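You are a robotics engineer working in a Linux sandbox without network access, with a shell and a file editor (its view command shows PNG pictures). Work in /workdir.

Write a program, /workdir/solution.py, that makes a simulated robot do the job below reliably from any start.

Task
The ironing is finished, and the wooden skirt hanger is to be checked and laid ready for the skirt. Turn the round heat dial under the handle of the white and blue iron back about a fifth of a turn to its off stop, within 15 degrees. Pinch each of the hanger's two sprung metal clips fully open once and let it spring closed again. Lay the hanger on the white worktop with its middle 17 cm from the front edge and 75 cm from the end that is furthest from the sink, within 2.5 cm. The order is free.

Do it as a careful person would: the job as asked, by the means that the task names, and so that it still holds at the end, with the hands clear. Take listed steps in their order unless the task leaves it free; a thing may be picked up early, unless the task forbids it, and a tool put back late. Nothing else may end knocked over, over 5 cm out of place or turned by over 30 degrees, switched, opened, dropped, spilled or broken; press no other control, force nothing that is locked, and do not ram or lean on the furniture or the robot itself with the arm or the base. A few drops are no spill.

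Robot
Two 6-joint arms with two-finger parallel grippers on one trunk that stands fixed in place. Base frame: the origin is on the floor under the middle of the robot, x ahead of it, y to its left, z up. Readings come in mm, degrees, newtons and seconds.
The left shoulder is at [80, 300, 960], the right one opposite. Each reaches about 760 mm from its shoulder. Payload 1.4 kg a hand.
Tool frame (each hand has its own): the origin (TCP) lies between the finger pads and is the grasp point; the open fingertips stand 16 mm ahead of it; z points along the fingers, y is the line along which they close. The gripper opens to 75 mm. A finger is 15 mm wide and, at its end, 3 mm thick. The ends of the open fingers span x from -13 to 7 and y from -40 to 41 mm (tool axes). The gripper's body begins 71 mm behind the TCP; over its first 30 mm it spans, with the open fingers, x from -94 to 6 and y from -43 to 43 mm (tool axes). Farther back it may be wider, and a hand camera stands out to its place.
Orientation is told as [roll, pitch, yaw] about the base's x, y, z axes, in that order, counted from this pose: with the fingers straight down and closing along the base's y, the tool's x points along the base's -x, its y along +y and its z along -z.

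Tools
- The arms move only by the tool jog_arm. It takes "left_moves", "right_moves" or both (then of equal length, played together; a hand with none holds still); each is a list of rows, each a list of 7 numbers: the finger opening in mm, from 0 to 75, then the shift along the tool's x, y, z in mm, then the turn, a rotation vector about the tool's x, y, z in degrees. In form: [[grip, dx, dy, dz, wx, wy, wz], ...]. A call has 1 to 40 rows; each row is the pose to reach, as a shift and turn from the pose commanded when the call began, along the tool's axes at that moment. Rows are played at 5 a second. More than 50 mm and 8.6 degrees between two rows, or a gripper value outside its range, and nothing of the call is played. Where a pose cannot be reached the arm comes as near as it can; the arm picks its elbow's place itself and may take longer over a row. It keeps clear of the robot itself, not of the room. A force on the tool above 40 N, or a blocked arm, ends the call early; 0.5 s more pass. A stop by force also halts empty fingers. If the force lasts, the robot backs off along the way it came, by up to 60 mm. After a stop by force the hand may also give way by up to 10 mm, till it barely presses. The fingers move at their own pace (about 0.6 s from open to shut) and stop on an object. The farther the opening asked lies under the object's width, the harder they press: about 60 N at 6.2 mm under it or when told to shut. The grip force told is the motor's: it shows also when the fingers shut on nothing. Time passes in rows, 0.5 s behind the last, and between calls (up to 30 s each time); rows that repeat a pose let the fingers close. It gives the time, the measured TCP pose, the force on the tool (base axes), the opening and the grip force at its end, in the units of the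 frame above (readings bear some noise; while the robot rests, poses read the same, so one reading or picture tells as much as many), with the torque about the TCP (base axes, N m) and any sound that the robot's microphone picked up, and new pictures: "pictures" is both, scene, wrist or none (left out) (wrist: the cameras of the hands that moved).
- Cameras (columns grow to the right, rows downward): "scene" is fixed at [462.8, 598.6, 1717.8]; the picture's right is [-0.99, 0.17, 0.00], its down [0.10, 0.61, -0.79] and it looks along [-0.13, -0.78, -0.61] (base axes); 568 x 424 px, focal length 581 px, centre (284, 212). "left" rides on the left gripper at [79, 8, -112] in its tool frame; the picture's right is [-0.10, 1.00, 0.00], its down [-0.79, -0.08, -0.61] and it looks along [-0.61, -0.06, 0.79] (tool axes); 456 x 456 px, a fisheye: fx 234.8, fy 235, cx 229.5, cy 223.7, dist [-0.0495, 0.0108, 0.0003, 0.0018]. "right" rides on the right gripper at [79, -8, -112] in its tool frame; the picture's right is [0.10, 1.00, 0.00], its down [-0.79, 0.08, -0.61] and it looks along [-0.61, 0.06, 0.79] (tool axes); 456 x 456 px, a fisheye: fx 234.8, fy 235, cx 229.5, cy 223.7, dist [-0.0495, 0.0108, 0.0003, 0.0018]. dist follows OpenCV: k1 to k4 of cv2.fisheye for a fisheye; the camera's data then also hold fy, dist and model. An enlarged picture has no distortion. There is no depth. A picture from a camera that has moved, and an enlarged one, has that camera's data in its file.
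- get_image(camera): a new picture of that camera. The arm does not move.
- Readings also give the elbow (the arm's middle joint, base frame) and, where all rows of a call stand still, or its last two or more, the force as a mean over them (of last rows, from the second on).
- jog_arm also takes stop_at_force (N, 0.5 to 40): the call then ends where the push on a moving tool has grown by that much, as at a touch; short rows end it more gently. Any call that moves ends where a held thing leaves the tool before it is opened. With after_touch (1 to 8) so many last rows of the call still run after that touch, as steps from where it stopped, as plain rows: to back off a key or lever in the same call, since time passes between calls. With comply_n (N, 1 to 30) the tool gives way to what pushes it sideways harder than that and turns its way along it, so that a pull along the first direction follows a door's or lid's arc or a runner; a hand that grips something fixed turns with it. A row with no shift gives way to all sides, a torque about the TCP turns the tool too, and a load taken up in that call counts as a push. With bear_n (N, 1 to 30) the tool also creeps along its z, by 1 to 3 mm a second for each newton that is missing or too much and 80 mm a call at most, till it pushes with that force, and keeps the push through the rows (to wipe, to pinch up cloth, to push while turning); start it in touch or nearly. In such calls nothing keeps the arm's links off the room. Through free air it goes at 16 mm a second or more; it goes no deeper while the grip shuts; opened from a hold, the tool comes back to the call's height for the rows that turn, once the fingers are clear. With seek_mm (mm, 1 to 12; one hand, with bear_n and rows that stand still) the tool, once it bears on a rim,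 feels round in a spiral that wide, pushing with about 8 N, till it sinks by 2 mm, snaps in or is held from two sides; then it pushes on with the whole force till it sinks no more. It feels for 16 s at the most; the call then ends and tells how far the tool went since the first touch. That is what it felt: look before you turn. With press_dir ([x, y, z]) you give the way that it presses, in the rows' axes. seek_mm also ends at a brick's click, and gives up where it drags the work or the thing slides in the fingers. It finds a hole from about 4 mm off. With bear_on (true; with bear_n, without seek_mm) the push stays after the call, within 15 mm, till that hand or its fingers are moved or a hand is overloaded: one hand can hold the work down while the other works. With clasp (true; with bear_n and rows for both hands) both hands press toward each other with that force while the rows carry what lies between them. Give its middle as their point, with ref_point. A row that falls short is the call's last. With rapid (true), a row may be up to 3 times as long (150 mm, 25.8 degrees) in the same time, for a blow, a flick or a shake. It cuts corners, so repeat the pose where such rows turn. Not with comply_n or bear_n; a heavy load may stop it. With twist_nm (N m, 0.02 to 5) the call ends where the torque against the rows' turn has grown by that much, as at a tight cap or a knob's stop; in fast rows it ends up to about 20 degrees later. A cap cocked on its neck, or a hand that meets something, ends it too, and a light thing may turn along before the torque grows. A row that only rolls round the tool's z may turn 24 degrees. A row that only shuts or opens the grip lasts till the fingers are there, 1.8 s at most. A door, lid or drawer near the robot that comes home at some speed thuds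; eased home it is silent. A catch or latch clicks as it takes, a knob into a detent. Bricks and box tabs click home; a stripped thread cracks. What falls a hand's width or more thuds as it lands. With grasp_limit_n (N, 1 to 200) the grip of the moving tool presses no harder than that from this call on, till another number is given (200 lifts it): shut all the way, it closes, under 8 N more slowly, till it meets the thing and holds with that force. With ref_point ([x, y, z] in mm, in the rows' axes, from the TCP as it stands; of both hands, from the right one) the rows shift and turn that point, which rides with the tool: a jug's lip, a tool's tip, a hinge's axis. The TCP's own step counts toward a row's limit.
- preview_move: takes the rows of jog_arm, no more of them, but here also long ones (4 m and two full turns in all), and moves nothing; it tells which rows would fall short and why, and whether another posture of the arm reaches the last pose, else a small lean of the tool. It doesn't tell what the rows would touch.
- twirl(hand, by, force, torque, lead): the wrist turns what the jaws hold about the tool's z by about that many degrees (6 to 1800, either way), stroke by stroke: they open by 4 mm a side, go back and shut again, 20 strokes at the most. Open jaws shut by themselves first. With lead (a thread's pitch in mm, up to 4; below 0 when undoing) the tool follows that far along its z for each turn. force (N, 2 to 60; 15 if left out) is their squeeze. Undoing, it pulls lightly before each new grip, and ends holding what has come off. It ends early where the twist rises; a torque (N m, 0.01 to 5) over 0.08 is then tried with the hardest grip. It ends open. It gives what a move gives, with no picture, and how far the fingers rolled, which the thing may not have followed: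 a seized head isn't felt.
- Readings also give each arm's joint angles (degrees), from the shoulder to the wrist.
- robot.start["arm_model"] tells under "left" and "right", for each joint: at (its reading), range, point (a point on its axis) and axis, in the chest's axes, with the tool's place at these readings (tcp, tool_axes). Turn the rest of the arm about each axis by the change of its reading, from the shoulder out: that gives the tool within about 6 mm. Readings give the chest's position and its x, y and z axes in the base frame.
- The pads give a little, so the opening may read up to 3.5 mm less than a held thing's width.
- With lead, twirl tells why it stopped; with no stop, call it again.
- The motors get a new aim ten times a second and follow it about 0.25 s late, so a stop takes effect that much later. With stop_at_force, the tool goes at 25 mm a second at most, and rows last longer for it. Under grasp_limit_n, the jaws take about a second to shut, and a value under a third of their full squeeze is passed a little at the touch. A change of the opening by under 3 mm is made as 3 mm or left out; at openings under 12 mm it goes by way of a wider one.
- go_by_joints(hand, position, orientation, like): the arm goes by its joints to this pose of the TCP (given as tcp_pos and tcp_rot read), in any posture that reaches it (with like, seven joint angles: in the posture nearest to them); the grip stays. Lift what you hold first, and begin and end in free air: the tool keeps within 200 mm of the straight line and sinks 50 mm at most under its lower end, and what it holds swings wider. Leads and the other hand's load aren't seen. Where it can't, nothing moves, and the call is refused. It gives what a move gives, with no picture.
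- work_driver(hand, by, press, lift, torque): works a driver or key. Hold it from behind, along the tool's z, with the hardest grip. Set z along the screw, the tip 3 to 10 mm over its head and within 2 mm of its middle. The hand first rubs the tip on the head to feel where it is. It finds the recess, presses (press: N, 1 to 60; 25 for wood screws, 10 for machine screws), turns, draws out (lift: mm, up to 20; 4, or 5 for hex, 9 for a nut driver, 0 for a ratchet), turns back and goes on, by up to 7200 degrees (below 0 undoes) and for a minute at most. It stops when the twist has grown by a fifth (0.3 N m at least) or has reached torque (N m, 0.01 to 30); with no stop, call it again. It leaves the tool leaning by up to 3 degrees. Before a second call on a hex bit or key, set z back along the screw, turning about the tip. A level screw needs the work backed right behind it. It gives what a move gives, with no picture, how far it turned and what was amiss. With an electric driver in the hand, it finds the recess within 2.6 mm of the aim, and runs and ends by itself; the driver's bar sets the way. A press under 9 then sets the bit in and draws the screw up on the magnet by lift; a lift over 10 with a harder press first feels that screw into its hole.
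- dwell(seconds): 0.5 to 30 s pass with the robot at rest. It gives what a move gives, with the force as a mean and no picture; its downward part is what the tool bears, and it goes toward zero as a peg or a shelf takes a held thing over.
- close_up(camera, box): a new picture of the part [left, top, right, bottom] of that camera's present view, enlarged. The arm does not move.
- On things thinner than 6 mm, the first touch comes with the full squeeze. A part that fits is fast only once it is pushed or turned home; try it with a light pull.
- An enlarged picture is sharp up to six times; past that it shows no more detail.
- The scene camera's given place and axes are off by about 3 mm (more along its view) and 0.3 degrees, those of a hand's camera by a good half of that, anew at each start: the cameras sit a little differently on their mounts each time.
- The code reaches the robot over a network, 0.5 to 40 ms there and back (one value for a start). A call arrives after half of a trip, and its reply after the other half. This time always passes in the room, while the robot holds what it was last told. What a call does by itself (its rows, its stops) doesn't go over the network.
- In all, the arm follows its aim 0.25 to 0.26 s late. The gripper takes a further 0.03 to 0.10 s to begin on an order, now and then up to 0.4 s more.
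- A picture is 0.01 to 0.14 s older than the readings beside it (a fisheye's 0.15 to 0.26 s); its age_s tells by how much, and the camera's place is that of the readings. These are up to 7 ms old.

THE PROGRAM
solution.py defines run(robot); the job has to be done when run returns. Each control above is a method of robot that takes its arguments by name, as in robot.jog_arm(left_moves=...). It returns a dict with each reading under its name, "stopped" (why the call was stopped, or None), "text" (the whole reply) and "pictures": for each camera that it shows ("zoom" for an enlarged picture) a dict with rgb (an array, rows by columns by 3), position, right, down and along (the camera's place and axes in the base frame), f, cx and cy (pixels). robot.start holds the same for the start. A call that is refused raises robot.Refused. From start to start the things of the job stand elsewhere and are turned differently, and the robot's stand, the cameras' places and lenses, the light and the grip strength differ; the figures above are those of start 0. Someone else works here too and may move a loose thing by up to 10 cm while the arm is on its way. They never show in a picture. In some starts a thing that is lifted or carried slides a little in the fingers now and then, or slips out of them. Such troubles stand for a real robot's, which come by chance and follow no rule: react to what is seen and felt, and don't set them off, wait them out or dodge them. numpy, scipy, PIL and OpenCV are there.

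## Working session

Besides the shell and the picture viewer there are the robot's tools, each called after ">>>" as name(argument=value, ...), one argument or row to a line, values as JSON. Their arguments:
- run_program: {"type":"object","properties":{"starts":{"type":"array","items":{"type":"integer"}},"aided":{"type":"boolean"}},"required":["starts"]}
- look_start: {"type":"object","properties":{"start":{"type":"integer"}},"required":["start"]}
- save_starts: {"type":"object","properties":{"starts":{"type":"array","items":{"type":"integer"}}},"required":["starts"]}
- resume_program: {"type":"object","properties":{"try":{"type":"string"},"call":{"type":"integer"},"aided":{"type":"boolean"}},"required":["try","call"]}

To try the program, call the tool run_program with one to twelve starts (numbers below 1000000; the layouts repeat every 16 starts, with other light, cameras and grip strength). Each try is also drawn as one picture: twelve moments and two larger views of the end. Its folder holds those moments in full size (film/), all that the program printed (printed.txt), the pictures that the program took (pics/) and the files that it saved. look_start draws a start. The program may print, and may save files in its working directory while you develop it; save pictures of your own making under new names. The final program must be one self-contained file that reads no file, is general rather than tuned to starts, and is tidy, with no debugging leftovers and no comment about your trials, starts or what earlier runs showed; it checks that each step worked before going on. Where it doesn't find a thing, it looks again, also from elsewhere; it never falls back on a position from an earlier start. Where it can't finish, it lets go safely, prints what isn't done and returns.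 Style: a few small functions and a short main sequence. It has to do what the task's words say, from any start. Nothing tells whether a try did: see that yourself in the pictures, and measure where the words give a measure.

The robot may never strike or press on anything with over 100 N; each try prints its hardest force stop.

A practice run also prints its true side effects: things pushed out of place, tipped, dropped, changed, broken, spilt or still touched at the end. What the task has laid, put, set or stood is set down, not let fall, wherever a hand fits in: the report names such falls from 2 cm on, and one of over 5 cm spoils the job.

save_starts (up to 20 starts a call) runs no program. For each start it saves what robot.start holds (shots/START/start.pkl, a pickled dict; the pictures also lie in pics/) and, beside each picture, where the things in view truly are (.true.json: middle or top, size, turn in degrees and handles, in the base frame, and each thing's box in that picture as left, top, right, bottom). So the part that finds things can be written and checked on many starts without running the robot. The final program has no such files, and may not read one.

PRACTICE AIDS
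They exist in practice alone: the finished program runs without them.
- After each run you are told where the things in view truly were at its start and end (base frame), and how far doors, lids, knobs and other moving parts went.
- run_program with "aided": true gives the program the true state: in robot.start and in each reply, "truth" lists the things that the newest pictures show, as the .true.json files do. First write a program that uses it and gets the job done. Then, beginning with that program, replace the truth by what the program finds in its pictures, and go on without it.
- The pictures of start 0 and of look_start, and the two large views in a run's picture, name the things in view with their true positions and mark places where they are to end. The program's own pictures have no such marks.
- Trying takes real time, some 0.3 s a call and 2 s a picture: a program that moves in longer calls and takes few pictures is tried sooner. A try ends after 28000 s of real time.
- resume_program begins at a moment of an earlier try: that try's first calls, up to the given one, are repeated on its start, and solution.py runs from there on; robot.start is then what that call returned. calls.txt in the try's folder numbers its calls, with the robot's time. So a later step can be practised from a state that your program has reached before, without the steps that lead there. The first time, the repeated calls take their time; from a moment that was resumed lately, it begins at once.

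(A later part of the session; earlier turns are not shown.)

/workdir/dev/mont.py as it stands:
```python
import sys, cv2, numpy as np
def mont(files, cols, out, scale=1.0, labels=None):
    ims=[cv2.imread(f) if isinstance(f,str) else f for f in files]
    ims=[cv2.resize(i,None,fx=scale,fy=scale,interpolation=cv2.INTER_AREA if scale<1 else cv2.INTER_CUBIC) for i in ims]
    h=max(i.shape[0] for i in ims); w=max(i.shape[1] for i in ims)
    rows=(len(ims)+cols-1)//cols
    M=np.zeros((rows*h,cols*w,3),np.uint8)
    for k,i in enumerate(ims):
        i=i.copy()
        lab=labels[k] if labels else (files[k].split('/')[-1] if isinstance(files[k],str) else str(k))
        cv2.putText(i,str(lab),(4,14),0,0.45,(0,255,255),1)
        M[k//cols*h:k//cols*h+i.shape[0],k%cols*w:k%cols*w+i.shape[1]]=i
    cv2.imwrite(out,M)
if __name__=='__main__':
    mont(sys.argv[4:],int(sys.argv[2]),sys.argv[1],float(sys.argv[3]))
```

>>> run_program(
  starts=[0,2],
  aided=true,
)

```text
start 0: the program ran to its end; ended at 0 s after 5 calls; force stops 0; side effects: none; picture: runs/002_start0/film.png
truly, at the start (base frame, mm): steam iron heat dial middle [575.0, -571.0, 1018.0], turned to 70.0 degrees (shut 0.0, open 270.0); skirt hanger left clip middle [553.0, -176.0, 923.0], turned to -0.0 degrees (shut 0.0, open 22.0); skirt hanger right clip middle [333.0, -176.0, 923.0], turned to -0.0 degrees (shut 0.0, open 22.0); skirt hanger middle [443.0, -197.0, 916.0], turned -180.0 degrees; white worktop top [480.0, -150.0, 910.0], turned -180.0 degrees; boiler mains switch middle [211.0, -687.0, 1101.0], turned to 10.0 degrees (shut -10.0, open 10.0); washer programme dial middle [299.0, 170.0, 754.0], turned to 0.0 degrees (shut 0.0, open 300.0); washer start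 button middle [305.0, 373.0, 730.0], slid to -0.0 (shut 0.0, open 3.0); washer extra rinse button middle [305.0, 417.0, 730.0], slid to -0.0 (shut 0.0, open 3.0); washer spin speed button middle [305.0, 461.0, 730.0], slid to -0.0 (shut 0.0, open 3.0); steam iron middle [569.0, -569.0, 1035.0], turned 160.0 degrees; detergent drawer middle [367.0, 610.0, 736.0], slid to 0.0 (shut 0.0, open 150.0); steam iron cord middle [621.0, -638.0, 918.0]; handkerchief middle [718.0, 422.0, 918.0], its own corners [[817.0, 533.0, 919.0], [610.0, 518.0, 918.0], [619.0, 311.0, 918.0], [826.0, 324.0, 918.0]], 100% lying open
truly, at the end (base frame, mm): steam iron heat dial middle [575.0, -571.0, 1018.0], turned to 70.0 degrees (shut 0.0, open 270.0); skirt hanger left clip middle [553.0, -176.0, 923.0], turned to -0.0 degrees (shut 0.0, open 22.0); skirt hanger right clip middle [333.0, -176.0, 923.0], turned to -0.0 degrees (shut 0.0, open 22.0); skirt hanger middle [443.0, -197.0, 916.0], turned -180.0 degrees; white worktop top [480.0, -150.0, 910.0], turned -180.0 degrees; boiler mains switch middle [211.0, -687.0, 1101.0], turned to 10.0 degrees (shut -10.0, open 10.0); washer programme dial middle [299.0, 170.0, 754.0], turned to 0.0 degrees (shut 0.0, open 300.0); washer start button middle [305.0, 373.0, 730.0], slid to -0.0 (shut 0.0, open 3.0); washer extra rinse button middle [305.0, 417.0, 730.0], slid to -0.0 (shut 0.0, open 3.0); washer spin speed button middle [305.0, 461.0, 730.0], slid to -0.0 (shut 0.0, open 3.0); steam iron middle [569.0, -569.0, 1035.0], turned 160.0 degrees; detergent drawer middle [367.0, 610.0, 736.0], slid to 0.0 (shut 0.0, open 150.0); steam iron cord middle [621.0, -638.0, 918.0]; handkerchief middle [718.0, 422.0, 918.0], its own corners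 [[817.0, 533.0, 919.0], [610.0, 518.0, 918.0], [619.0, 311.0, 918.0], [826.0, 324.0, 918.0]], 100% lying open
truly, parts that move: steam iron heat dial turns from 0 (shut) to 270 (open) degrees: 70 at the start, 70 to 70 on the way, 70 at the end; skirt hanger left clip turns from 0 (shut) to 22 (open) degrees: -0 at the start, -0 to -0 on the way, -0 at the end; skirt hanger right clip turns from 0 (shut) to 22 (open) degrees: -0 at the start, -0 to -0 on the way, -0 at the end; boiler mains switch turns from -10 (shut) to 10 (open) degrees: 10 at the start, 10 to 10 on the way, 10 at the end; washer programme dial turns from 0 (shut) to 300 (open) degrees: 0 at the start, 0 to 0 on the way, 0 at the end; washer start button slides from 0 (shut) to 3 (open) mm: -0 at the start, -0 to -0 on the way, -0 at the end; washer extra rinse button slides from 0 (shut) to 3 (open) mm: -0 at the start, -0 to -0 on the way, -0 at the end; washer spin speed button slides from 0 (shut) to 3 (open) mm: -0 at the start, -0 to -0 on the way, -0 at the end
<class 'list'> dict_keys(['steam iron heat dial', 'skirt hanger left clip', 'skirt hanger right clip', 'skirt hanger', 'white worktop', 'boiler mains switch', 'washer programme dial', 'washer start button', 'washer extra rinse button', 'washer spin speed button', 'steam iron', 'detergent drawer', 'steam iron cord', 'handkerchief'])
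2.83 times; it has an f, cx and cy of its own {'position': array([ 462.8,  598.6, 1717.8]), 'right': array([-0.9859,  0.1671,  0.    ]), 'down': array([ 0.1027,  0.6057, -0.789 ]), 'along': array([-0.1318, -0.7779, -0.6144]), 'f': 1642.1, 'cx': 659.9, 'cy': 409.9, 'age_s': 0.047, 'rgb': (424, 568, 3)}
6.84 times; it has an f, cx and cy of its own {'position': array([ 462.8,  598.6, 1717.8]), 'right': array([-0.9859,  0.1671,  0.    ]), 'down': array([ 0.1027,  0.6057, -0.789 ]), 'along': array([-0.1318, -0.7779, -0.6144]), 'f': 3972.9, 'cx': 1207.2, 'cy': 649.7, 'age_s': 0.034, 'rgb': (424, 568, 3)}
2.72 times; it has an f, cx and cy of its own {'position': array([ 462.8,  598.6, 1717.8]), 'right': array([-0.9859,  0.1671,  0.    ]), 'down': array([ 0.1027,  0.6057, -0.789 ]), 'along': array([-0.1318, -0.7779, -0.6144]), 'f': 1579.0, 'cx': 445.7, 'cy': 2.7, 'age_s': 0.044, 'rgb': (424, 568, 3)}
8.00 times; it has an f, cx and cy of its own {'position': array([ 462.8,  598.6, 1717.8]), 'right': array([-0.9859,  0.1671,  0.    ]), 'down': array([ 0.1027,  0.6057, -0.789 ]), 'along': array([-0.1318, -0.7779, -0.6144]), 'f': 4647.6, 'cx': 1228.0, 'cy': -504.0, 'age_s': 0.03, 'rgb': (424, 568, 3)}
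8.00 times; it has an f, cx and cy of its own {'position': array([ 462.8,  598.6, 1717.8]), 'right': array([-0.9859,  0.1671,  0.    ]), 'down': array([ 0.1027,  0.6057, -0.789 ]), 'along': array([-0.1318, -0.7779, -0.6144]), 'f': 4647.6, 'cx': 292.0, 'cy': -392.0, 'age_s': 0.05, 'rgb': (424, 568, 3)}
['Refused', '_answer', '_n', 'start']

start 2: the program ran to its end; ended at 0 s after 5 calls; force stops 0; side effects: none; picture: runs/002_start2/film.png
truly, at the start (base frame, mm): steam iron heat dial middle [575.0, -421.0, 1018.0], turned to 70.0 degrees (shut 0.0, open 270.0); skirt hanger left clip middle [576.0, -85.0, 923.0], turned to -0.0 degrees (shut 0.0, open 22.0); skirt hanger right clip middle [356.0, -85.0, 923.0], turned to -0.0 degrees (shut 0.0, open 22.0); skirt hanger middle [466.0, -106.0, 916.0], turned -180.0 degrees; white worktop top [480.0, 0.0, 910.0], turned -180.0 degrees; washer programme dial middle [299.0, 320.0, 754.0], turned to 0.0 degrees (shut 0.0, open 300.0); washer start button middle [305.0, 523.0, 730.0], slid to -0.0 (shut 0.0, open 3.0); washer extra rinse button middle [305.0, 567.0, 730.0], slid to -0.0 (shut 0.0, open 3.0); steam iron middle [569.0, -419.0, 1035.0], turned 160.0 degrees; washer spin speed button middle [305.0, 611.0, 730.0], slid to -0.0 (shut 0.0, open 3.0); steam iron cord middle [621.0, -488.0, 918.0]; detergent drawer middle [367.0, 760.0, 736.0], slid to 0.0 (shut 0.0, open 150.0)
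truly, at the end (base frame, mm): steam iron heat dial middle [575.0, -421.0, 1018.0], turned to 70.0 degrees (shut 0.0, open 270.0); skirt hanger left clip middle [576.0, -85.0, 923.0], turned to -0.0 degrees (shut 0.0, open 22.0); skirt hanger right clip middle [356.0, -85.0, 923.0], turned to -0.0 degrees (shut 0.0, open 22.0); skirt hanger middle [466.0, -106.0, 916.0], turned -180.0 degrees; white worktop top [480.0, 0.0, 910.0], turned -180.0 degrees; washer programme dial middle [299.0, 320.0, 754.0], turned to 0.0 degrees (shut 0.0, open 300.0); washer start button middle [305.0, 523.0, 730.0], slid to -0.0 (shut 0.0, open 3.0); washer extra rinse button middle [305.0, 567.0, 730.0], slid to -0.0 (shut 0.0, open 3.0); steam iron middle [569.0, -419.0, 1035.0], turned 160.0 degrees; washer spin speed button middle [305.0, 611.0, 730.0], slid to -0.0 (shut 0.0, open 3.0); steam iron cord middle [621.0, -488.0, 918.0]; detergent drawer middle [367.0, 760.0, 736.0], slid to 0.0 (shut 0.0, open 150.0)
truly, parts that move: steam iron heat dial turns from 0 (shut) to 270 (open) degrees: 70 at the start, 70 to 70 on the way, 70 at the end; skirt hanger left clip turns from 0 (shut) to 22 (open) degrees: -0 at the start, -0 to -0 on the way, -0 at the end; skirt hanger right clip turns from 0 (shut) to 22 (open) degrees: -0 at the start, -0 to -0 on the way, -0 at the end; washer programme dial turns from 0 (shut) to 300 (open) degrees: 0 at the start, 0 to 0 on the way, 0 at the end; washer start button slides from 0 (shut) to 3 (open) mm: -0 at the start, -0 to -0 on the way, -0 at the end; washer extra rinse button slides from 0 (shut) to 3 (open) mm: -0 at the start, -0 to -0 on the way, -0 at the end; washer spin speed button slides from 0 (shut) to 3 (open) mm: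 -0 at the start, -0 to -0 on the way, -0 at the end; detergent drawer slides from 0 (shut) to 150 (open) mm: 0 at the start, 0 to 0 on the way, 0 at the end
<class 'list'> dict_keys(['steam iron heat dial', 'skirt hanger left clip', 'skirt hanger right clip', 'skirt hanger', 'white worktop', 'washer programme dial', 'washer start button', 'washer extra rinse button', 'steam iron', 'washer spin speed button', 'steam iron cord', 'detergent drawer'])
4.33 times; it has an f, cx and cy of its own {'position': array([ -22.3,  628. , 1724.8]), 'right': array([-0.8641, -0.5034,  0.    ]), 'down': array([-0.3521,  0.6043, -0.7147]), 'along': array([ 0.3598, -0.6175, -0.6994]), 'f': 1677.9, 'cx': 266.7, 'cy': 649.0, 'age_s': 0.089, 'rgb': (424, 568, 3)}
10.60 times; it has an f, cx and cy of its own {'position': array([ -22.3,  628. , 1724.8]), 'right': array([-0.8641, -0.5034,  0.    ]), 'down': array([-0.3521,  0.6043, -0.7147]), 'along': array([ 0.3598, -0.6175, -0.6994]), 'f': 4110.9, 'cx': 252.2, 'cy': 1240.2, 'age_s': 0.096, 'rgb': (424, 568, 3)}
4.37 times; it has an f, cx and cy of its own {'position': array([ -22.3,  628. , 1724.8]), 'right': array([-0.8641, -0.5034,  0.    ]), 'down': array([-0.3521,  0.6043, -0.7147]), 'along': array([ 0.3598, -0.6175, -0.6994]), 'f': 1695.2, 'cx': 360.5, 'cy': 266.6, 'age_s': 0.102, 'rgb': (424, 568, 3)}
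13.25 times; it has an f, cx and cy of its own {'position': array([ -22.3,  628. , 1724.8]), 'right': array([-0.8641, -0.5034,  0.    ]), 'down': array([-0.3521,  0.6043, -0.7147]), 'along': array([ 0.3598, -0.6175, -0.6994]), 'f': 5138.7, 'cx': 959.8, 'cy': 503.5, 'age_s': 0.109, 'rgb': (424, 568, 3)}
12.47 times; it has an f, cx and cy of its own {'position': array([ -22.3,  628. , 1724.8]), 'right': array([-0.8641, -0.5034,  0.    ]), 'down': array([-0.3521,  0.6043, -0.7147]), 'along': array([ 0.3598, -0.6175, -0.6994]), 'f': 4836.4, 'cx': 153.1, 'cy': 174.6, 'age_s': 0.082, 'rgb': (424, 568, 3)}
['Refused', '_answer', '_n', 'start']
```

```bash
cd /workdir; ls runs/002_start0 runs/002_start0/pics; python3 dev/mont.py dev/m.png 3 1 runs/002_start0/pics/*zoom*.png runs/002_start2/pics/*zoom*.png
```

```text
runs/002_start0:
calls.txt
film
film.png
pics
printed.txt
solution.py

runs/002_start0/pics:
000_left.json
000_left.png
000_right.json
000_right.png
000_scene.json
000_scene.png
001_zoom.json
001_zoom.png
002_zoom.json
002_zoom.png
003_zoom.json
003_zoom.png
004_zoom.json
004_zoom.png
005_zoom.json
005_zoom.png
```

View /workdir/dev/m.png

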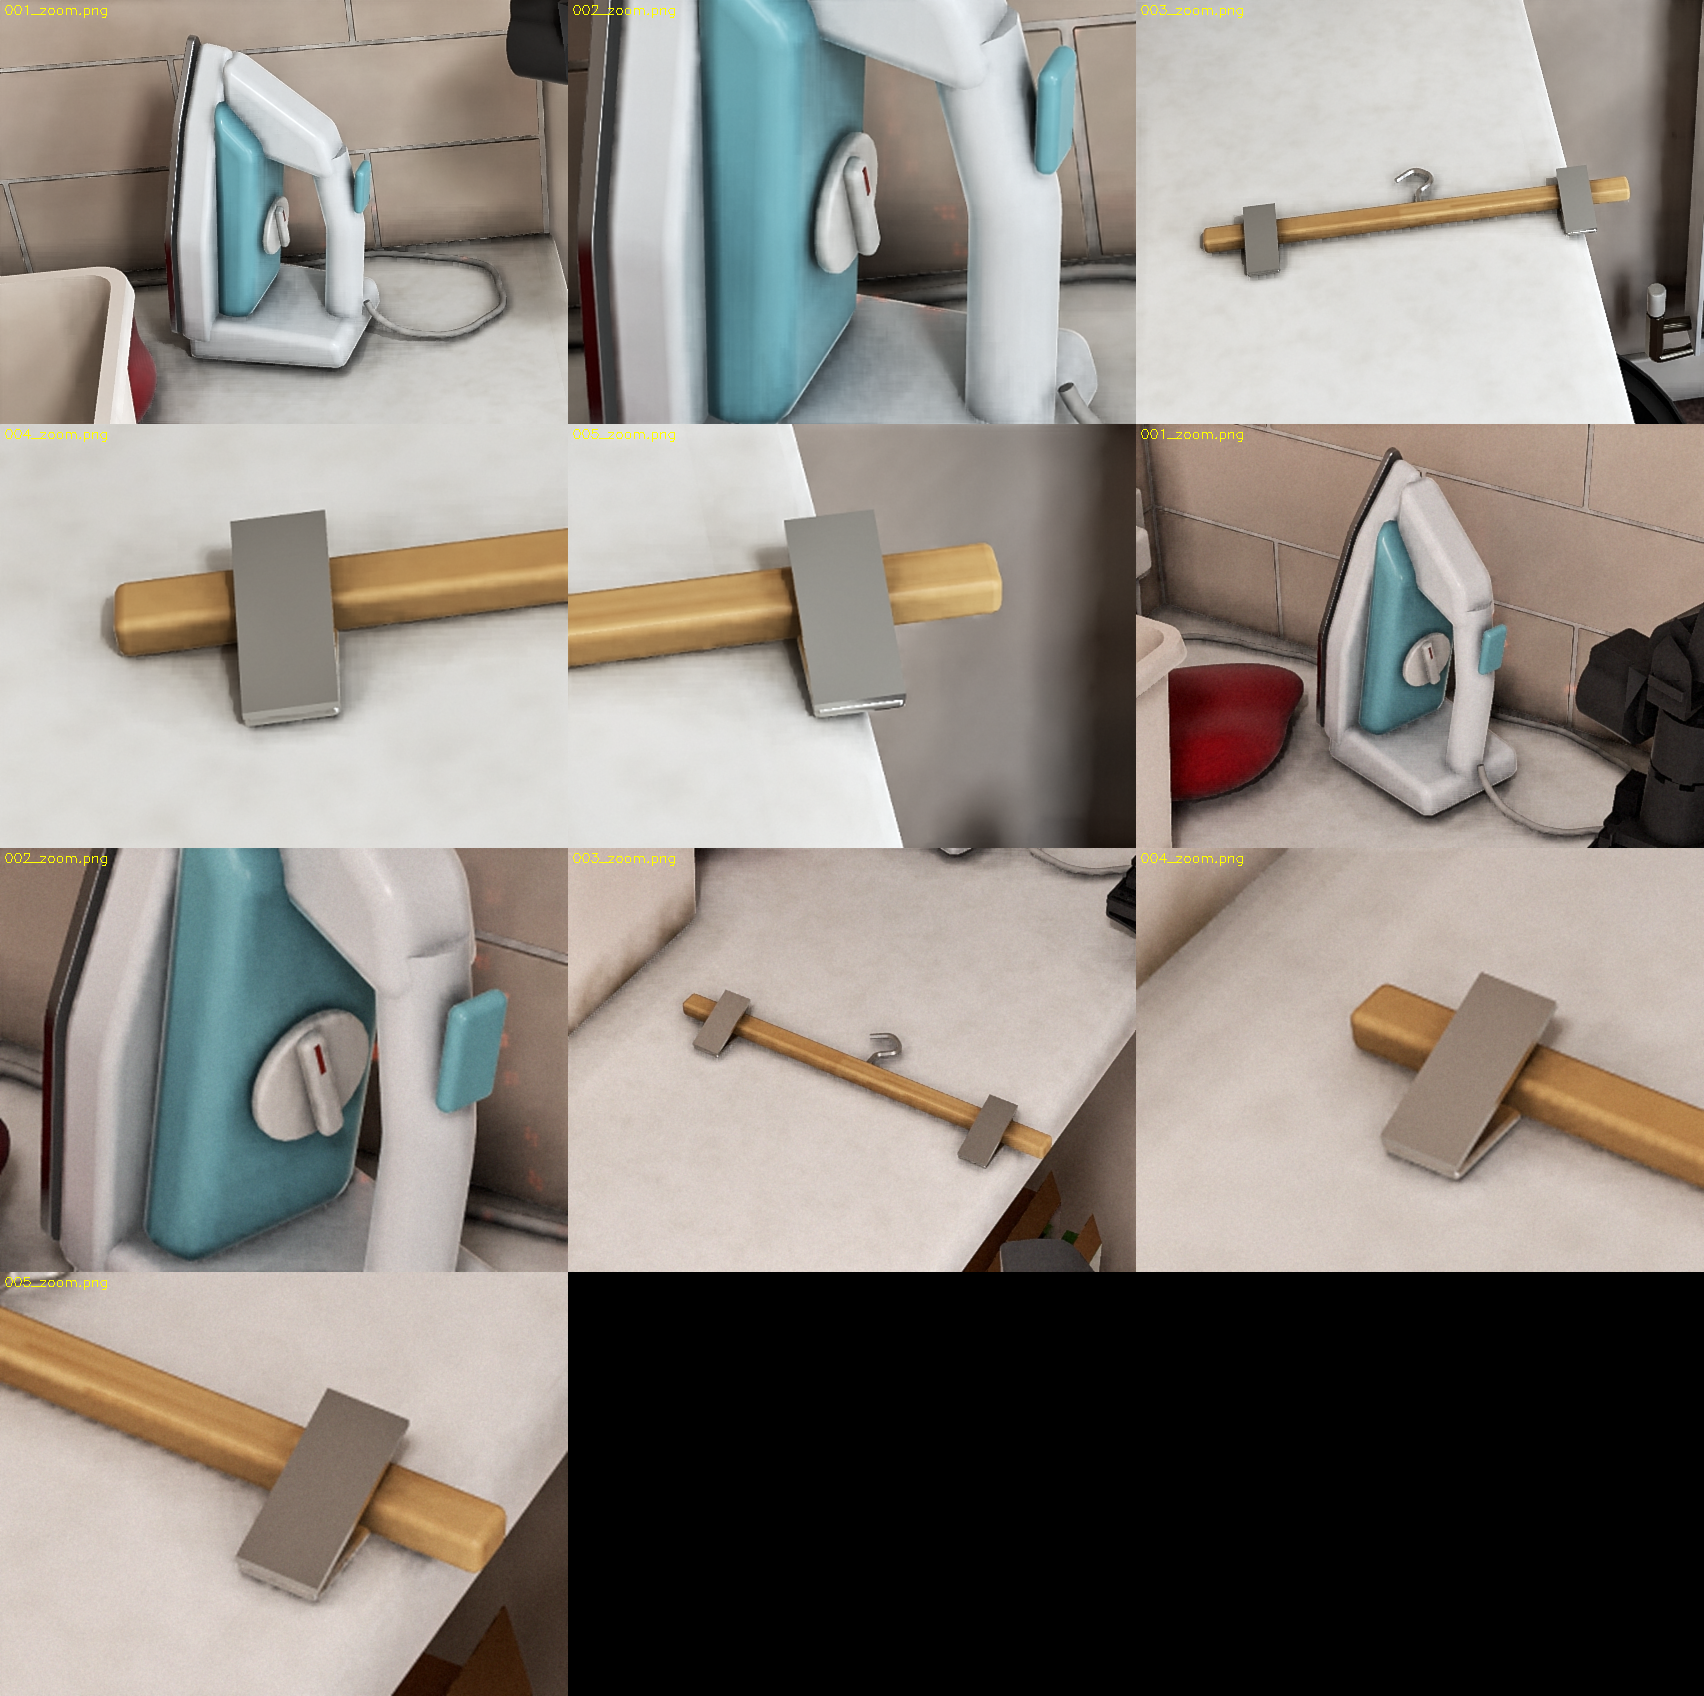

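```bash
cd /workdir; cat > dev/lib.py <<'E'
import json,pickle,cv2,numpy as np
def load(i):
    d=pickle.load(open(f'/workdir/shots/{i}/start.pkl','rb'))
    T={}
    for c in ['left','right','scene']:
        for t in json.load(open(f'/workdir/shots/{i}/pics/000_{c}.true.json'))['things']: T[t['name']]=t
    return d,T
def pic(path):
    p=json.load(open(path.replace('.png','.json')))
    p={k:(np.array(v) if isinstance(v,list) else v) for k,v in p.items()}
    p['rgb']=cv2.imread(path)[:,:,::-1].copy()
    return p
def proj(p,X):
    X=np.asarray(X,float); d=X-p['position']
    x,y,z=d@p['right'],d@p['down'],d@p['along']
    if p.get('model')=='fisheye':
        r=np.hypot(x,y)+1e-9; t=np.arctan2(r,z); k=p['dist']
        td=t*(1+k[0]*t**2+k[1]*t**4+k[2]*t**6+k[3]*t**8)
        return np.stack([p['cx']+p['f']*td*x/r,p['cy']+p['fy']*td*y/r],-1)
    return np.stack([p['cx']+p['f']*x/z,p['cy']+p['f']*y/z],-1)
def rectify(p,o,u,v,w,h,s=1.0):
    a,b=np.meshgrid(np.arange(w)/s,np.arange(h)/s)
    X=np.array(o)+a[...,None]*np.array(u)+b[...,None]*np.array(v)
    m=proj(p,X).astype(np.float32)
    return cv2.remap(p['rgb'],m[...,0],m[...,1],cv2.INTER_LINEAR)
E
python3 -c "
import sys; sys.path.insert(0,'dev')
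from lib import *
from mont import mont
ims=[]
for i in [0,1,2,5,9,14]:
    d,T=load(i); t=np.array(T['white worktop']['top'])
    # x right, -y up
    o=t+[-280,-650,0]
    im=rectify(d['pictures']['scene'],o,[1,0,0],[0,1,0],560,1100)[:,:,::-1].copy()
    cv2.line(im,(100,0),(100,1100),(0,0,255),1); cv2.line(im,(0,100),(600,100),(0,0,255),1)
    cv2.circle(im,(270,850),25,(0,255,0),1)
    ims.append(im)
mont(ims,3,'dev/m.png',0.8)
"
```

```text
(no output)
```

View /workdir/dev/m.png

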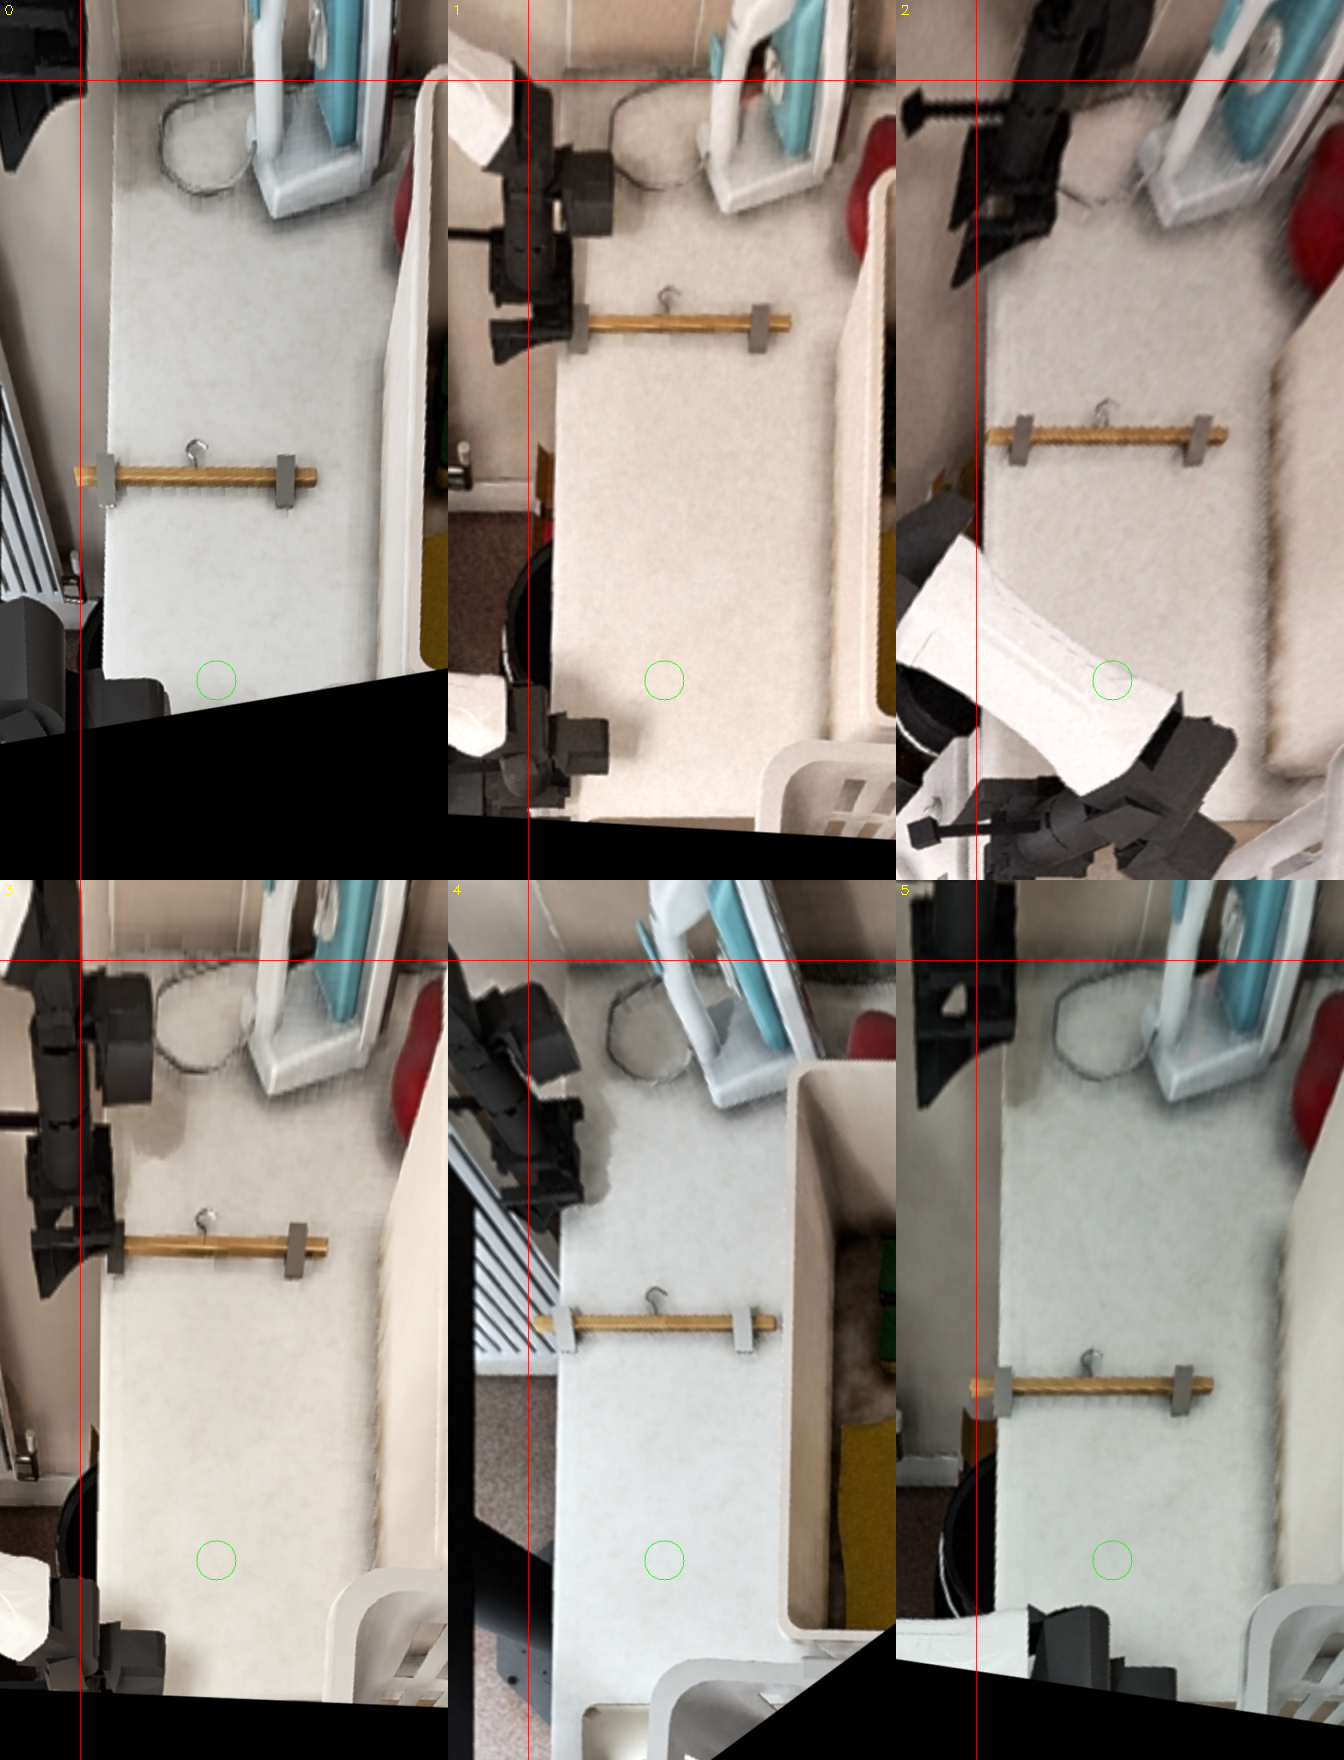

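>>> look_start(
  start=9,
)

```text
time_s: 0.0
left_tcp_pos: [238.4, 461.2, 1034.0]
left_tcp_rot: [-0.1, -0.4, 0.2]
left_ft_force: [0.3, -0.6, -0.8]
left_ft_torque: [0.02, -0.02, 0.04]
left_grip_width: 75.1
left_grip_force: 0.1
left_joint angles: [-36.2, 1.4, 0.0, 90.8, 87.5, 89.6, -36.0]
left_elbow: [81.0, 315.9, 1223.9]
right_tcp_pos: [289.7, -374.9, 884.4]
right_tcp_rot: [0.5, 0.6, 0.6]
right_ft_force: [0.1, -0.4, 0.3]
right_ft_torque: [0.01, 0.03, 0.01]
right_grip_width: 75.1
right_grip_force: 0.1
right_joint angles: [-15.5, 7.4, 0.0, 119.1, 54.2, 89.7, -16.0]
right_elbow: [112.0, -314.0, 1222.1]
chest position: [-0.2, -0.3, 959.9]
chest axes: [[1.0, 0.0, 0.0], [0.0, 1.0, 0.0], [0.0, 0.0, 1.0]]
pictures: runs/003_start9/pics/000_scene.png, runs/003_start9/pics/000_right.png, runs/003_start9/pics/000_left.png
```

```bash
cd /workdir; python3 -c "
import sys; sys.path.insert(0,'dev')
from lib import *
for i in range(16):
    d,T=load(i)
    out=[]
    for c in ['scene','right','left']:
      for t in json.load(open(f'shots/{i}/pics/000_{c}.true.json'))['things']:
        if 'box' in t and t['name'] in ('steam iron heat dial','skirt hanger left clip','skirt hanger right clip'):
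            b=np.array(t['box']); out.append((c[0],t['name'][-9:-5],np.round((b[:2]+b[2:])/2-proj(d['pictures'][c],t['centre']),1).tolist()))
    print(i,out)
"
```

```text
0 [('s', 'heat', [-1.8, -2.0]), ('s', 'left', [-0.4, -3.0]), ('s', 'ight', [-0.7, -3.3]), ('r', 'heat', [-23.8, 15.1]), ('r', 'ight', [-13.5, -0.8]), ('l', 'heat', [9.0, 1.8]), ('l', 'left', [2.8, -2.5]), ('l', 'ight', [-1.0, 2.6])]
1 [('s', 'heat', [-1.7, -4.8]), ('s', 'left', [-1.2, -5.3]), ('s', 'ight', [-1.1, -4.9]), ('r', 'heat', [1.2, 0.6]), ('l', 'left', [-1.1, 1.9])]
2 [('s', 'heat', [2.1, 1.4]), ('s', 'left', [2.9, 0.3]), ('s', 'ight', [2.6, 0.4]), ('r', 'left', [2.4, -9.5]), ('r', 'ight', [0.1, -6.0]), ('l', 'heat', [3.9, -0.1]), ('l', 'left', [3.1, 2.4]), ('l', 'ight', [4.3, -0.6])]
3 [('s', 'heat', [-3.0, -2.5]), ('s', 'left', [-3.6, -2.6]), ('s', 'ight', [-3.0, -2.7]), ('r', 'heat', [-1.9, 2.0]), ('r', 'left', [-8.2, 3.9]), ('r', 'ight', [-6.9, 6.8]), ('l', 'left', [4.5, -0.2]), ('l', 'ight', [10.2, 5.2])]
4 [('s', 'heat', [1.4, -1.6]), ('s', 'left', [2.1, -1.6]), ('s', 'ight', [2.2, -1.7]), ('r', 'heat', [2.4, 6.3]), ('r', 'left', [4.6, 4.8]), ('r', 'ight', [2.5, 1.4]), ('l', 'left', [-5.3, 2.2])]
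5 [('s', 'heat', [2.0, -2.4]), ('s', 'left', [2.4, -2.6]), ('s', 'ight', [2.5, -2.7]), ('r', 'heat', [17.1, 3.2]), ('l', 'left', [-9.6, -7.9])]
6 [('s', 'heat', [0.8, -1.8]), ('s', 'left', [0.2, -3.2]), ('s', 'ight', [-0.9, -2.9]), ('r', 'left', [6.0, -5.1]), ('r', 'ight', [3.0, -6.2]), ('l', 'left', [1.0, 3.3]), ('l', 'ight', [-3.5, 8.3])]
7 [('s', 'heat', [1.6, -3.2]), ('s', 'left', [1.4, -4.2]), ('s', 'ight', [1.4, -4.6]), ('r', 'ight', [-2.7, 3.2]), ('l', 'left', [0.9, 11.0]), ('l', 'ight', [-1.8, 12.7])]
8 [('s', 'heat', [0.9, 0.0]), ('s', 'left', [-0.9, -0.5]), ('s', 'ight', [-0.7, -0.2]), ('r', 'ight', [-10.8, 2.8]), ('l', 'left', [-3.7, 12.2]), ('l', 'ight', [-3.5, 9.6])]
9 [('s', 'heat', [-1.0, 0.8]), ('s', 'left', [-2.0, 0.3]), ('s', 'ight', [-1.9, -0.5]), ('r', 'heat', [9.8, -6.6]), ('r', 'left', [1.0, -11.4]), ('r', 'ight', [-1.2, -3.7]), ('l', 'heat', [4.2, -8.5]), ('l', 'left', [-0.2, -8.1]), ('l', 'ight', [1.1, -7.2])]
10 [('s', 'heat', [-1.1, -0.5]), ('s', 'left', [-1.8, -1.7]), ('s', 'ight', [-2.3, -1.3]), ('r', 'ight', [2.9, 5.2]), ('l', 'heat', [5.9, 7.5]), ('l', 'left', [1.5, 7.0]), ('l', 'ight', [0.2, 8.1])]
11 [('s', 'heat', [3.3, 2.0]), ('s', 'left', [2.5, -0.1]), ('s', 'ight', [1.4, 0.3]), ('r', 'left', [10.5, -18.0]), ('r', 'ight', [7.3, -16.2]), ('l', 'left', [-0.3, 6.6]), ('l', 'ight', [-1.4, 5.0])]
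12 [('s', 'heat', [-1.9, -1.4]), ('s', 'left', [-2.2, -2.0]), ('s', 'ight', [-2.1, -2.6]), ('r', 'heat', [-3.5, -5.9]), ('r', 'left', [-4.3, -2.3]), ('r', 'ight', [-6.5, 1.7]), ('l', 'heat', [5.1, -6.2]), ('l', 'left', [-0.0, -11.2]), ('l', 'ight', [-1.8, -5.1])]
13 [('s', 'heat', [-3.2, -2.2]), ('s', 'left', [-3.0, -2.1]), ('s', 'ight', [-2.1, -2.3]), ('r', 'ight', [-7.8, 5.8]), ('l', 'heat', [8.5, 11.2]), ('l', 'left', [4.1, 8.2]), ('l', 'ight', [1.7, 11.2])]
14 [('s', 'heat', [0.4, -1.0]), ('s', 'left', [0.3, -2.0]), ('s', 'ight', [0.1, -1.4]), ('r', 'ight', [0.1, -3.7]), ('l', 'left', [-1.6, -1.8]), ('l', 'ight', [-0.7, -3.0])]
15 [('s', 'heat', [3.1, 0.3]), ('s', 'left', [2.9, -0.4]), ('s', 'ight', [2.5, -0.5]), ('r', 'heat', [-24.0, -3.3]), ('r', 'left', [-10.6, 4.2]), ('r', 'ight', [-7.8, 7.7]), ('l', 'heat', [-2.3, -14.5]), ('l', 'left', [-5.8, -13.6]), ('l', 'ight', [-4.8, -13.6])]
```

View /workdir/runs/003_start9/pics/000_scene.png

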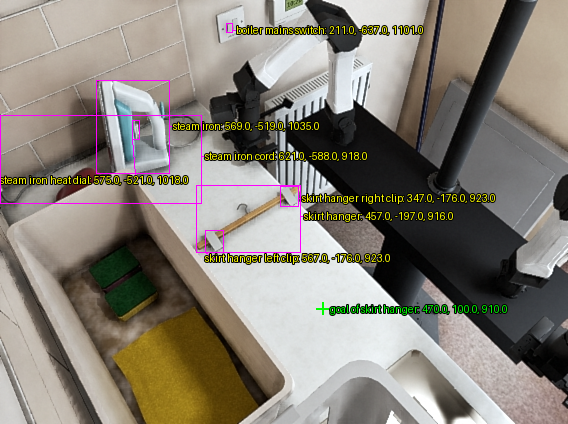

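```bash
cd /workdir; cat >> dev/lib.py <<'E'
def truecam(i):
    d,T=load(i); p=dict(d['pictures']['scene'])
    r=[]
    for t in json.load(open(f'/workdir/shots/{i}/pics/000_scene.true.json'))['things']:
        if 'box' in t and t['name'] in ('steam iron heat dial','skirt hanger left clip','skirt hanger right clip'):
            b=np.array(t['box']); r.append((b[:2]+b[2:])/2-proj(p,t['centre']))
    r=np.mean(r,0); p['cx']+=r[0]; p['cy']+=r[1]
    return p,T
E
python3 -c "
import sys; sys.path.insert(0,'dev')
from lib import *
for i in range(16):
    p,T=truecam(i); t=np.array(T['white worktop']['top'])
    out=[]
    for dy in [-450,-300,-150,0,100,200,300,400]:
        im=rectify(p,t+[-230,dy-10,0],[1,0,0],[0,1,0],130,20).astype(float).mean((0,2))
        g=np.gradient(im); k=np.argmax(g); out.append(k-230 if g[k]>3 else 0)
    print(i,p['position'][0]-t[0],out)
"
```

```text
0 -17.19999999999999 [np.int64(-140), np.int64(-142), np.int64(-146), np.int64(-149), np.int64(-151), np.int64(-151), 0, 0]
1 -153.3 [np.int64(-155), np.int64(-129), np.int64(-149), np.int64(-152), np.int64(-154), np.int64(-154), np.int64(-149), 0]
2 -502.3 [0, np.int64(-157), np.int64(-160), np.int64(-163), 0, np.int64(-219), np.int64(-184), np.int64(-184)]
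3 133.39999999999998 [np.int64(-139), np.int64(-138), np.int64(-182), np.int64(-147), np.int64(-148), np.int64(-150), np.int64(-228), 0]
4 24.100000000000023 [np.int64(-183), np.int64(-136), np.int64(-137), np.int64(-148), np.int64(-149), np.int64(-151), np.int64(-109), np.int64(-154)]
5 -136.2 [np.int64(-155), np.int64(-134), np.int64(-120), np.int64(-150), np.int64(-153), np.int64(-154), np.int64(-155), 0]
6 148.0 [np.int64(-138), np.int64(-141), np.int64(-143), np.int64(-151), np.int64(-148), np.int64(-149), np.int64(-144), 0]
7 284.6 [np.int64(-137), np.int64(-140), np.int64(-144), np.int64(-147), np.int64(-149), np.int64(-151), np.int64(-153), 0]
8 72.20000000000005 [np.int64(-141), np.int64(-142), np.int64(-144), np.int64(-146), np.int64(-147), np.int64(-149), np.int64(-196), 0]
9 318.79999999999995 [np.int64(-131), np.int64(-119), np.int64(-145), np.int64(-147), np.int64(-149), np.int64(-151), np.int64(-153), np.int64(-154)]
10 193.20000000000005 [np.int64(-138), np.int64(-141), np.int64(-143), np.int64(-145), np.int64(-146), np.int64(-148), np.int64(-183), 0]
11 189.79999999999995 [np.int64(-227), np.int64(-139), np.int64(-143), np.int64(-160), np.int64(-148), np.int64(-151), np.int64(-152), np.int64(-122)]
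12 235.39999999999998 [np.int64(-167), np.int64(-105), np.int64(-156), np.int64(-148), np.int64(-151), np.int64(-152), np.int64(-154), np.int64(-156)]
13 172.0 [np.int64(-138), np.int64(-141), np.int64(-144), np.int64(-147), np.int64(-149), np.int64(-151), np.int64(-197), 0]
14 -221.5 [np.int64(-132), np.int64(-148), np.int64(-151), np.int64(-186), np.int64(-155), np.int64(-156), np.int64(-103), 0]
15 320.9 [np.int64(-101), np.int64(-140), np.int64(-161), np.int64(-147), np.int64(-149), np.int64(-152), np.int64(-154), np.int64(-156)]
```

```bash
cd /workdir
cat > dev/kin.py <<'E'
import numpy as np, pickle
from scipy.spatial.transform import Rotation as Ro
from scipy.optimize import least_squares
IDX=[0,1,3,4,5,6]
class Arm:
    def __init__(s,start,hand):
        m=start['arm_model'][hand]; ch=np.array(start['chest position'])
        s.at=np.array(m['at'])[IDX]; s.rng=np.array(m['range'])[IDX]
        s.pt=np.array(m['point'])[IDX]+ch; s.ax=np.array(m['axis'])[IDX]; s.ax/=np.linalg.norm(s.ax,axis=1)[:,None]
        s.tcp=np.array(m['tcp'])+ch; s.R=Ro.from_matrix(np.array(m['tool_axes']).T).as_matrix()
    def fk(s,q,full=False):
        R=np.eye(3); t=np.zeros(3); P=[];A=[]
        for i in range(6):
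            P.append(R@s.pt[i]+t); A.append(R@s.ax[i])
            Ri=Ro.from_rotvec(s.ax[i]*np.radians(q[i]-s.at[i])).as_matrix()
            t=t+R@(s.pt[i]-Ri@s.pt[i]); R=R@Ri
        if full: return R@s.tcp+t,R@s.R,np.array(P),np.array(A)
        return R@s.tcp+t,R@s.R
    def ik(s,p,R,q0=None):
        q=np.array(q0 if q0 is not None else [0,40,100,20,90,0],float)
        for it in range(60):
            pp,RR,P,A=s.fk(q,True)
            e=np.r_[p-pp,200*Ro.from_matrix(R@RR.T).as_rotvec()]
            if np.linalg.norm(e)<0.05: break
            J=np.r_[np.cross(A,pp-P).T,200*A.T]
            dq=np.degrees(np.linalg.solve(J.T@J+100*np.eye(6),J.T@e))
            dq*=min(1,20/np.abs(dq).max()); q=np.clip(q+dq,s.rng[:,0],s.rng[:,1])
        return q,np.linalg.norm(e)
def unit(v): v=np.array(v,float); return v/np.linalg.norm(v)
def frame(z,x):
    z=unit(z); x=np.array(x,float); x=unit(x-z*(x@z)); return np.c_[x,np.cross(z,x),z]
def rot(ax,deg): return Ro.from_rotvec(unit(ax)*np.radians(deg)).as_matrix()
E
python3 -c "
import sys; sys.path.insert(0,'dev')
from lib import *; from kin import *
np.set_printoptions(precision=0,suppress=True,linewidth=150)
d,T=load(0); R=Arm(d,'right'); L=Arm(d,'left')
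a=unit([.93,-.34,.16]); l=unit(np.cross([0,0,1],a)); u=np.cross(a,l)
print(l,u)
for dial in [(575,-421),(575,-621),(625,-471),(625,-521)]:
  for phi in [30,45,60]:
    for side in [1,-1]:
      o=[]
      for psi in [-10,20,50]:
        back=np.cos(np.radians(phi))*(np.cos(np.radians(psi))*l+np.sin(np.radians(psi))*u)-np.sin(np.radians(phi))*a
        F=frame(-back,-a*side)
        q,e=R.ik(np.array([*dial,1018.]),F,[0,40,100,0,90,0])
        o.append(str(q)+' %d'%e)
      print(dial,phi,side,*o)
"
```

```text
[ 0.  1. -0.] [-0.  0.  1.]
(575, -421) 30 1 [   5.   82.   41.  -88.  168. -118.] 101 [  5.  51.  52.  42. 165. -17.] 0 [  0.  44.  49.  55. 137.  -2.] 0
(575, -421) 30 -1 [  4.  55. 109. -88. 166.  25.] 227 [  4.  28.  98.  14. 164. 118.] 141 [ -2.  20.  97.  29. 136. 118.] 205
(575, -421) 45 1 [   5.   57.   88.  -88.  157. -118.] 16 [  5.  36.  91. -18. 156. -53.] 0 [  1.  27.  84.  15. 135. -17.] 0
(575, -421) 45 -1 [  1.  44. 117. -88. 154.  61.] 66 [  1.  25. 117. -36. 152. 118.] 23 [ -3.  16. 115.  -7. 132. 118.] 149
(575, -421) 60 1 [   4.   47.  106.  -84.  142. -111.] 0 [  4.  31. 108. -46. 142. -66.] 0 [ -0.  20. 106. -18. 128. -30.] 0
(575, -421) 60 -1 [ -4.  36. 126. -88. 135.  73.] 12 [ -4.  25. 127. -60. 134. 114.] 0 [ -6.  19. 127. -39. 122. 118.] 107
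(575, -621) 30 1 [ -16.   68.   62.  -69.  152. -113.] 0 [-17.  50.  61.   2. 148. -52.] 0 [-22.  54.  33.  46. 122. -24.] 0
(575, -621) 30 -1 [-21.  52.  95. -83. 148.  71.] 0 [-21.  35.  95. -19. 143. 118.] 25 [-26.  30.  85.  16. 119. 118.] 121
(575, -621) 45 1 [ -18.   57.   84.  -70.  136. -105.] 0 [-18.  41.  84. -25. 133. -62.] 0 [-23.  36.  73.   8. 114. -32.] 0
(575, -621) 45 -1 [-25.  46. 105. -79. 129.  78.] 0 [-26.  33. 106. -40. 126. 116.] 0 [-30.  28. 100. -11. 109. 118.] 95
(575, -621) 60 1 [ -21.   50.   97.  -72.  119. -101.] 0 [-21.  36.  98. -43. 117. -67.] 0 [-26.  30.  93. -18. 103. -38.] 0
(575, -621) 60 -1 [-31.  43. 109. -76. 109.  81.] 0 [-31.  35. 110. -53. 107. 112.] 0 [-33.  31. 108. -35.  96. 118.] 81
(625, -471) 30 1 [  -0.   94.   14.  -69.  164. -118.] 70 [ -1.  72.  14.  45. 161. -32.] 0 [ -5.  57.  28.  56. 134. -10.] 13
(625, -471) 30 -1 [ -2.  62.  82. -88. 163.  44.] 77 [ -3.  39.  84.   5. 160. 118.] 93 [ -7.  31.  81.  29. 132. 118.] 182
(625, -471) 45 1 [  -1.   65.   70.  -75.  152. -117.] 0 [ -1.  46.  73. -15. 150. -56.] 0 [ -5.  40.  65.  18. 130. -22.] 0
(625, -471) 45 -1 [ -5.  50. 101. -87. 148.  67.] 0 [ -5.  34. 102. -34. 146. 118.] 12 [ -9.  27. 100.  -6. 126. 118.] 134
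(625, -471) 60 1 [  -2.   54.   90.  -73.  137. -108.] 0 [ -2.  40.  92. -40. 136. -66.] 0 [ -6.  31.  90. -15. 122. -32.] 0
(625, -471) 60 -1 [-10.  43. 111. -80. 129.  75.] 0 [-10.  34. 112. -54. 128. 113.] 0 [-12.  29. 111. -34. 116. 118.] 100
(625, -521) 30 1 [  -5.   88.   24.  -66.  161. -118.] 39 [ -6.  65.  30.  28. 157. -40.] 0 [-10.  57.  28.  52. 130. -15.] 14
(625, -521) 30 -1 [ -8.  60.  83. -88. 159.  56.] 20 [ -8.  40.  84.  -4. 155. 118.] 64 [-13.  33.  79.  25. 129. 118.] 161
(625, -521) 45 1 [  -6.   64.   70.  -70.  147. -113.] 0 [ -6.  47.  72. -17. 145. -59.] 0 [-11.  41.  63.  16. 125. -25.] 0
(625, -521) 45 -1 [-11.  50.  99. -82. 142.  71.] 0 [-12.  36. 100. -35. 140. 118.] 5 [-15.  29.  97.  -7. 121. 118.] 121
(625, -521) 60 1 [  -8.   54.   89.  -70.  131. -106.] 0 [ -8.  41.  91. -39. 130. -67.] 0 [-12.  33.  88. -15. 116. -34.] 0
(625, -521) 60 -1 [-16.  44. 107. -77. 123.  77.] 0 [-16.  36. 108. -52. 122. 113.] 0 [-19.  31. 107. -34. 110. 118.] 94
```

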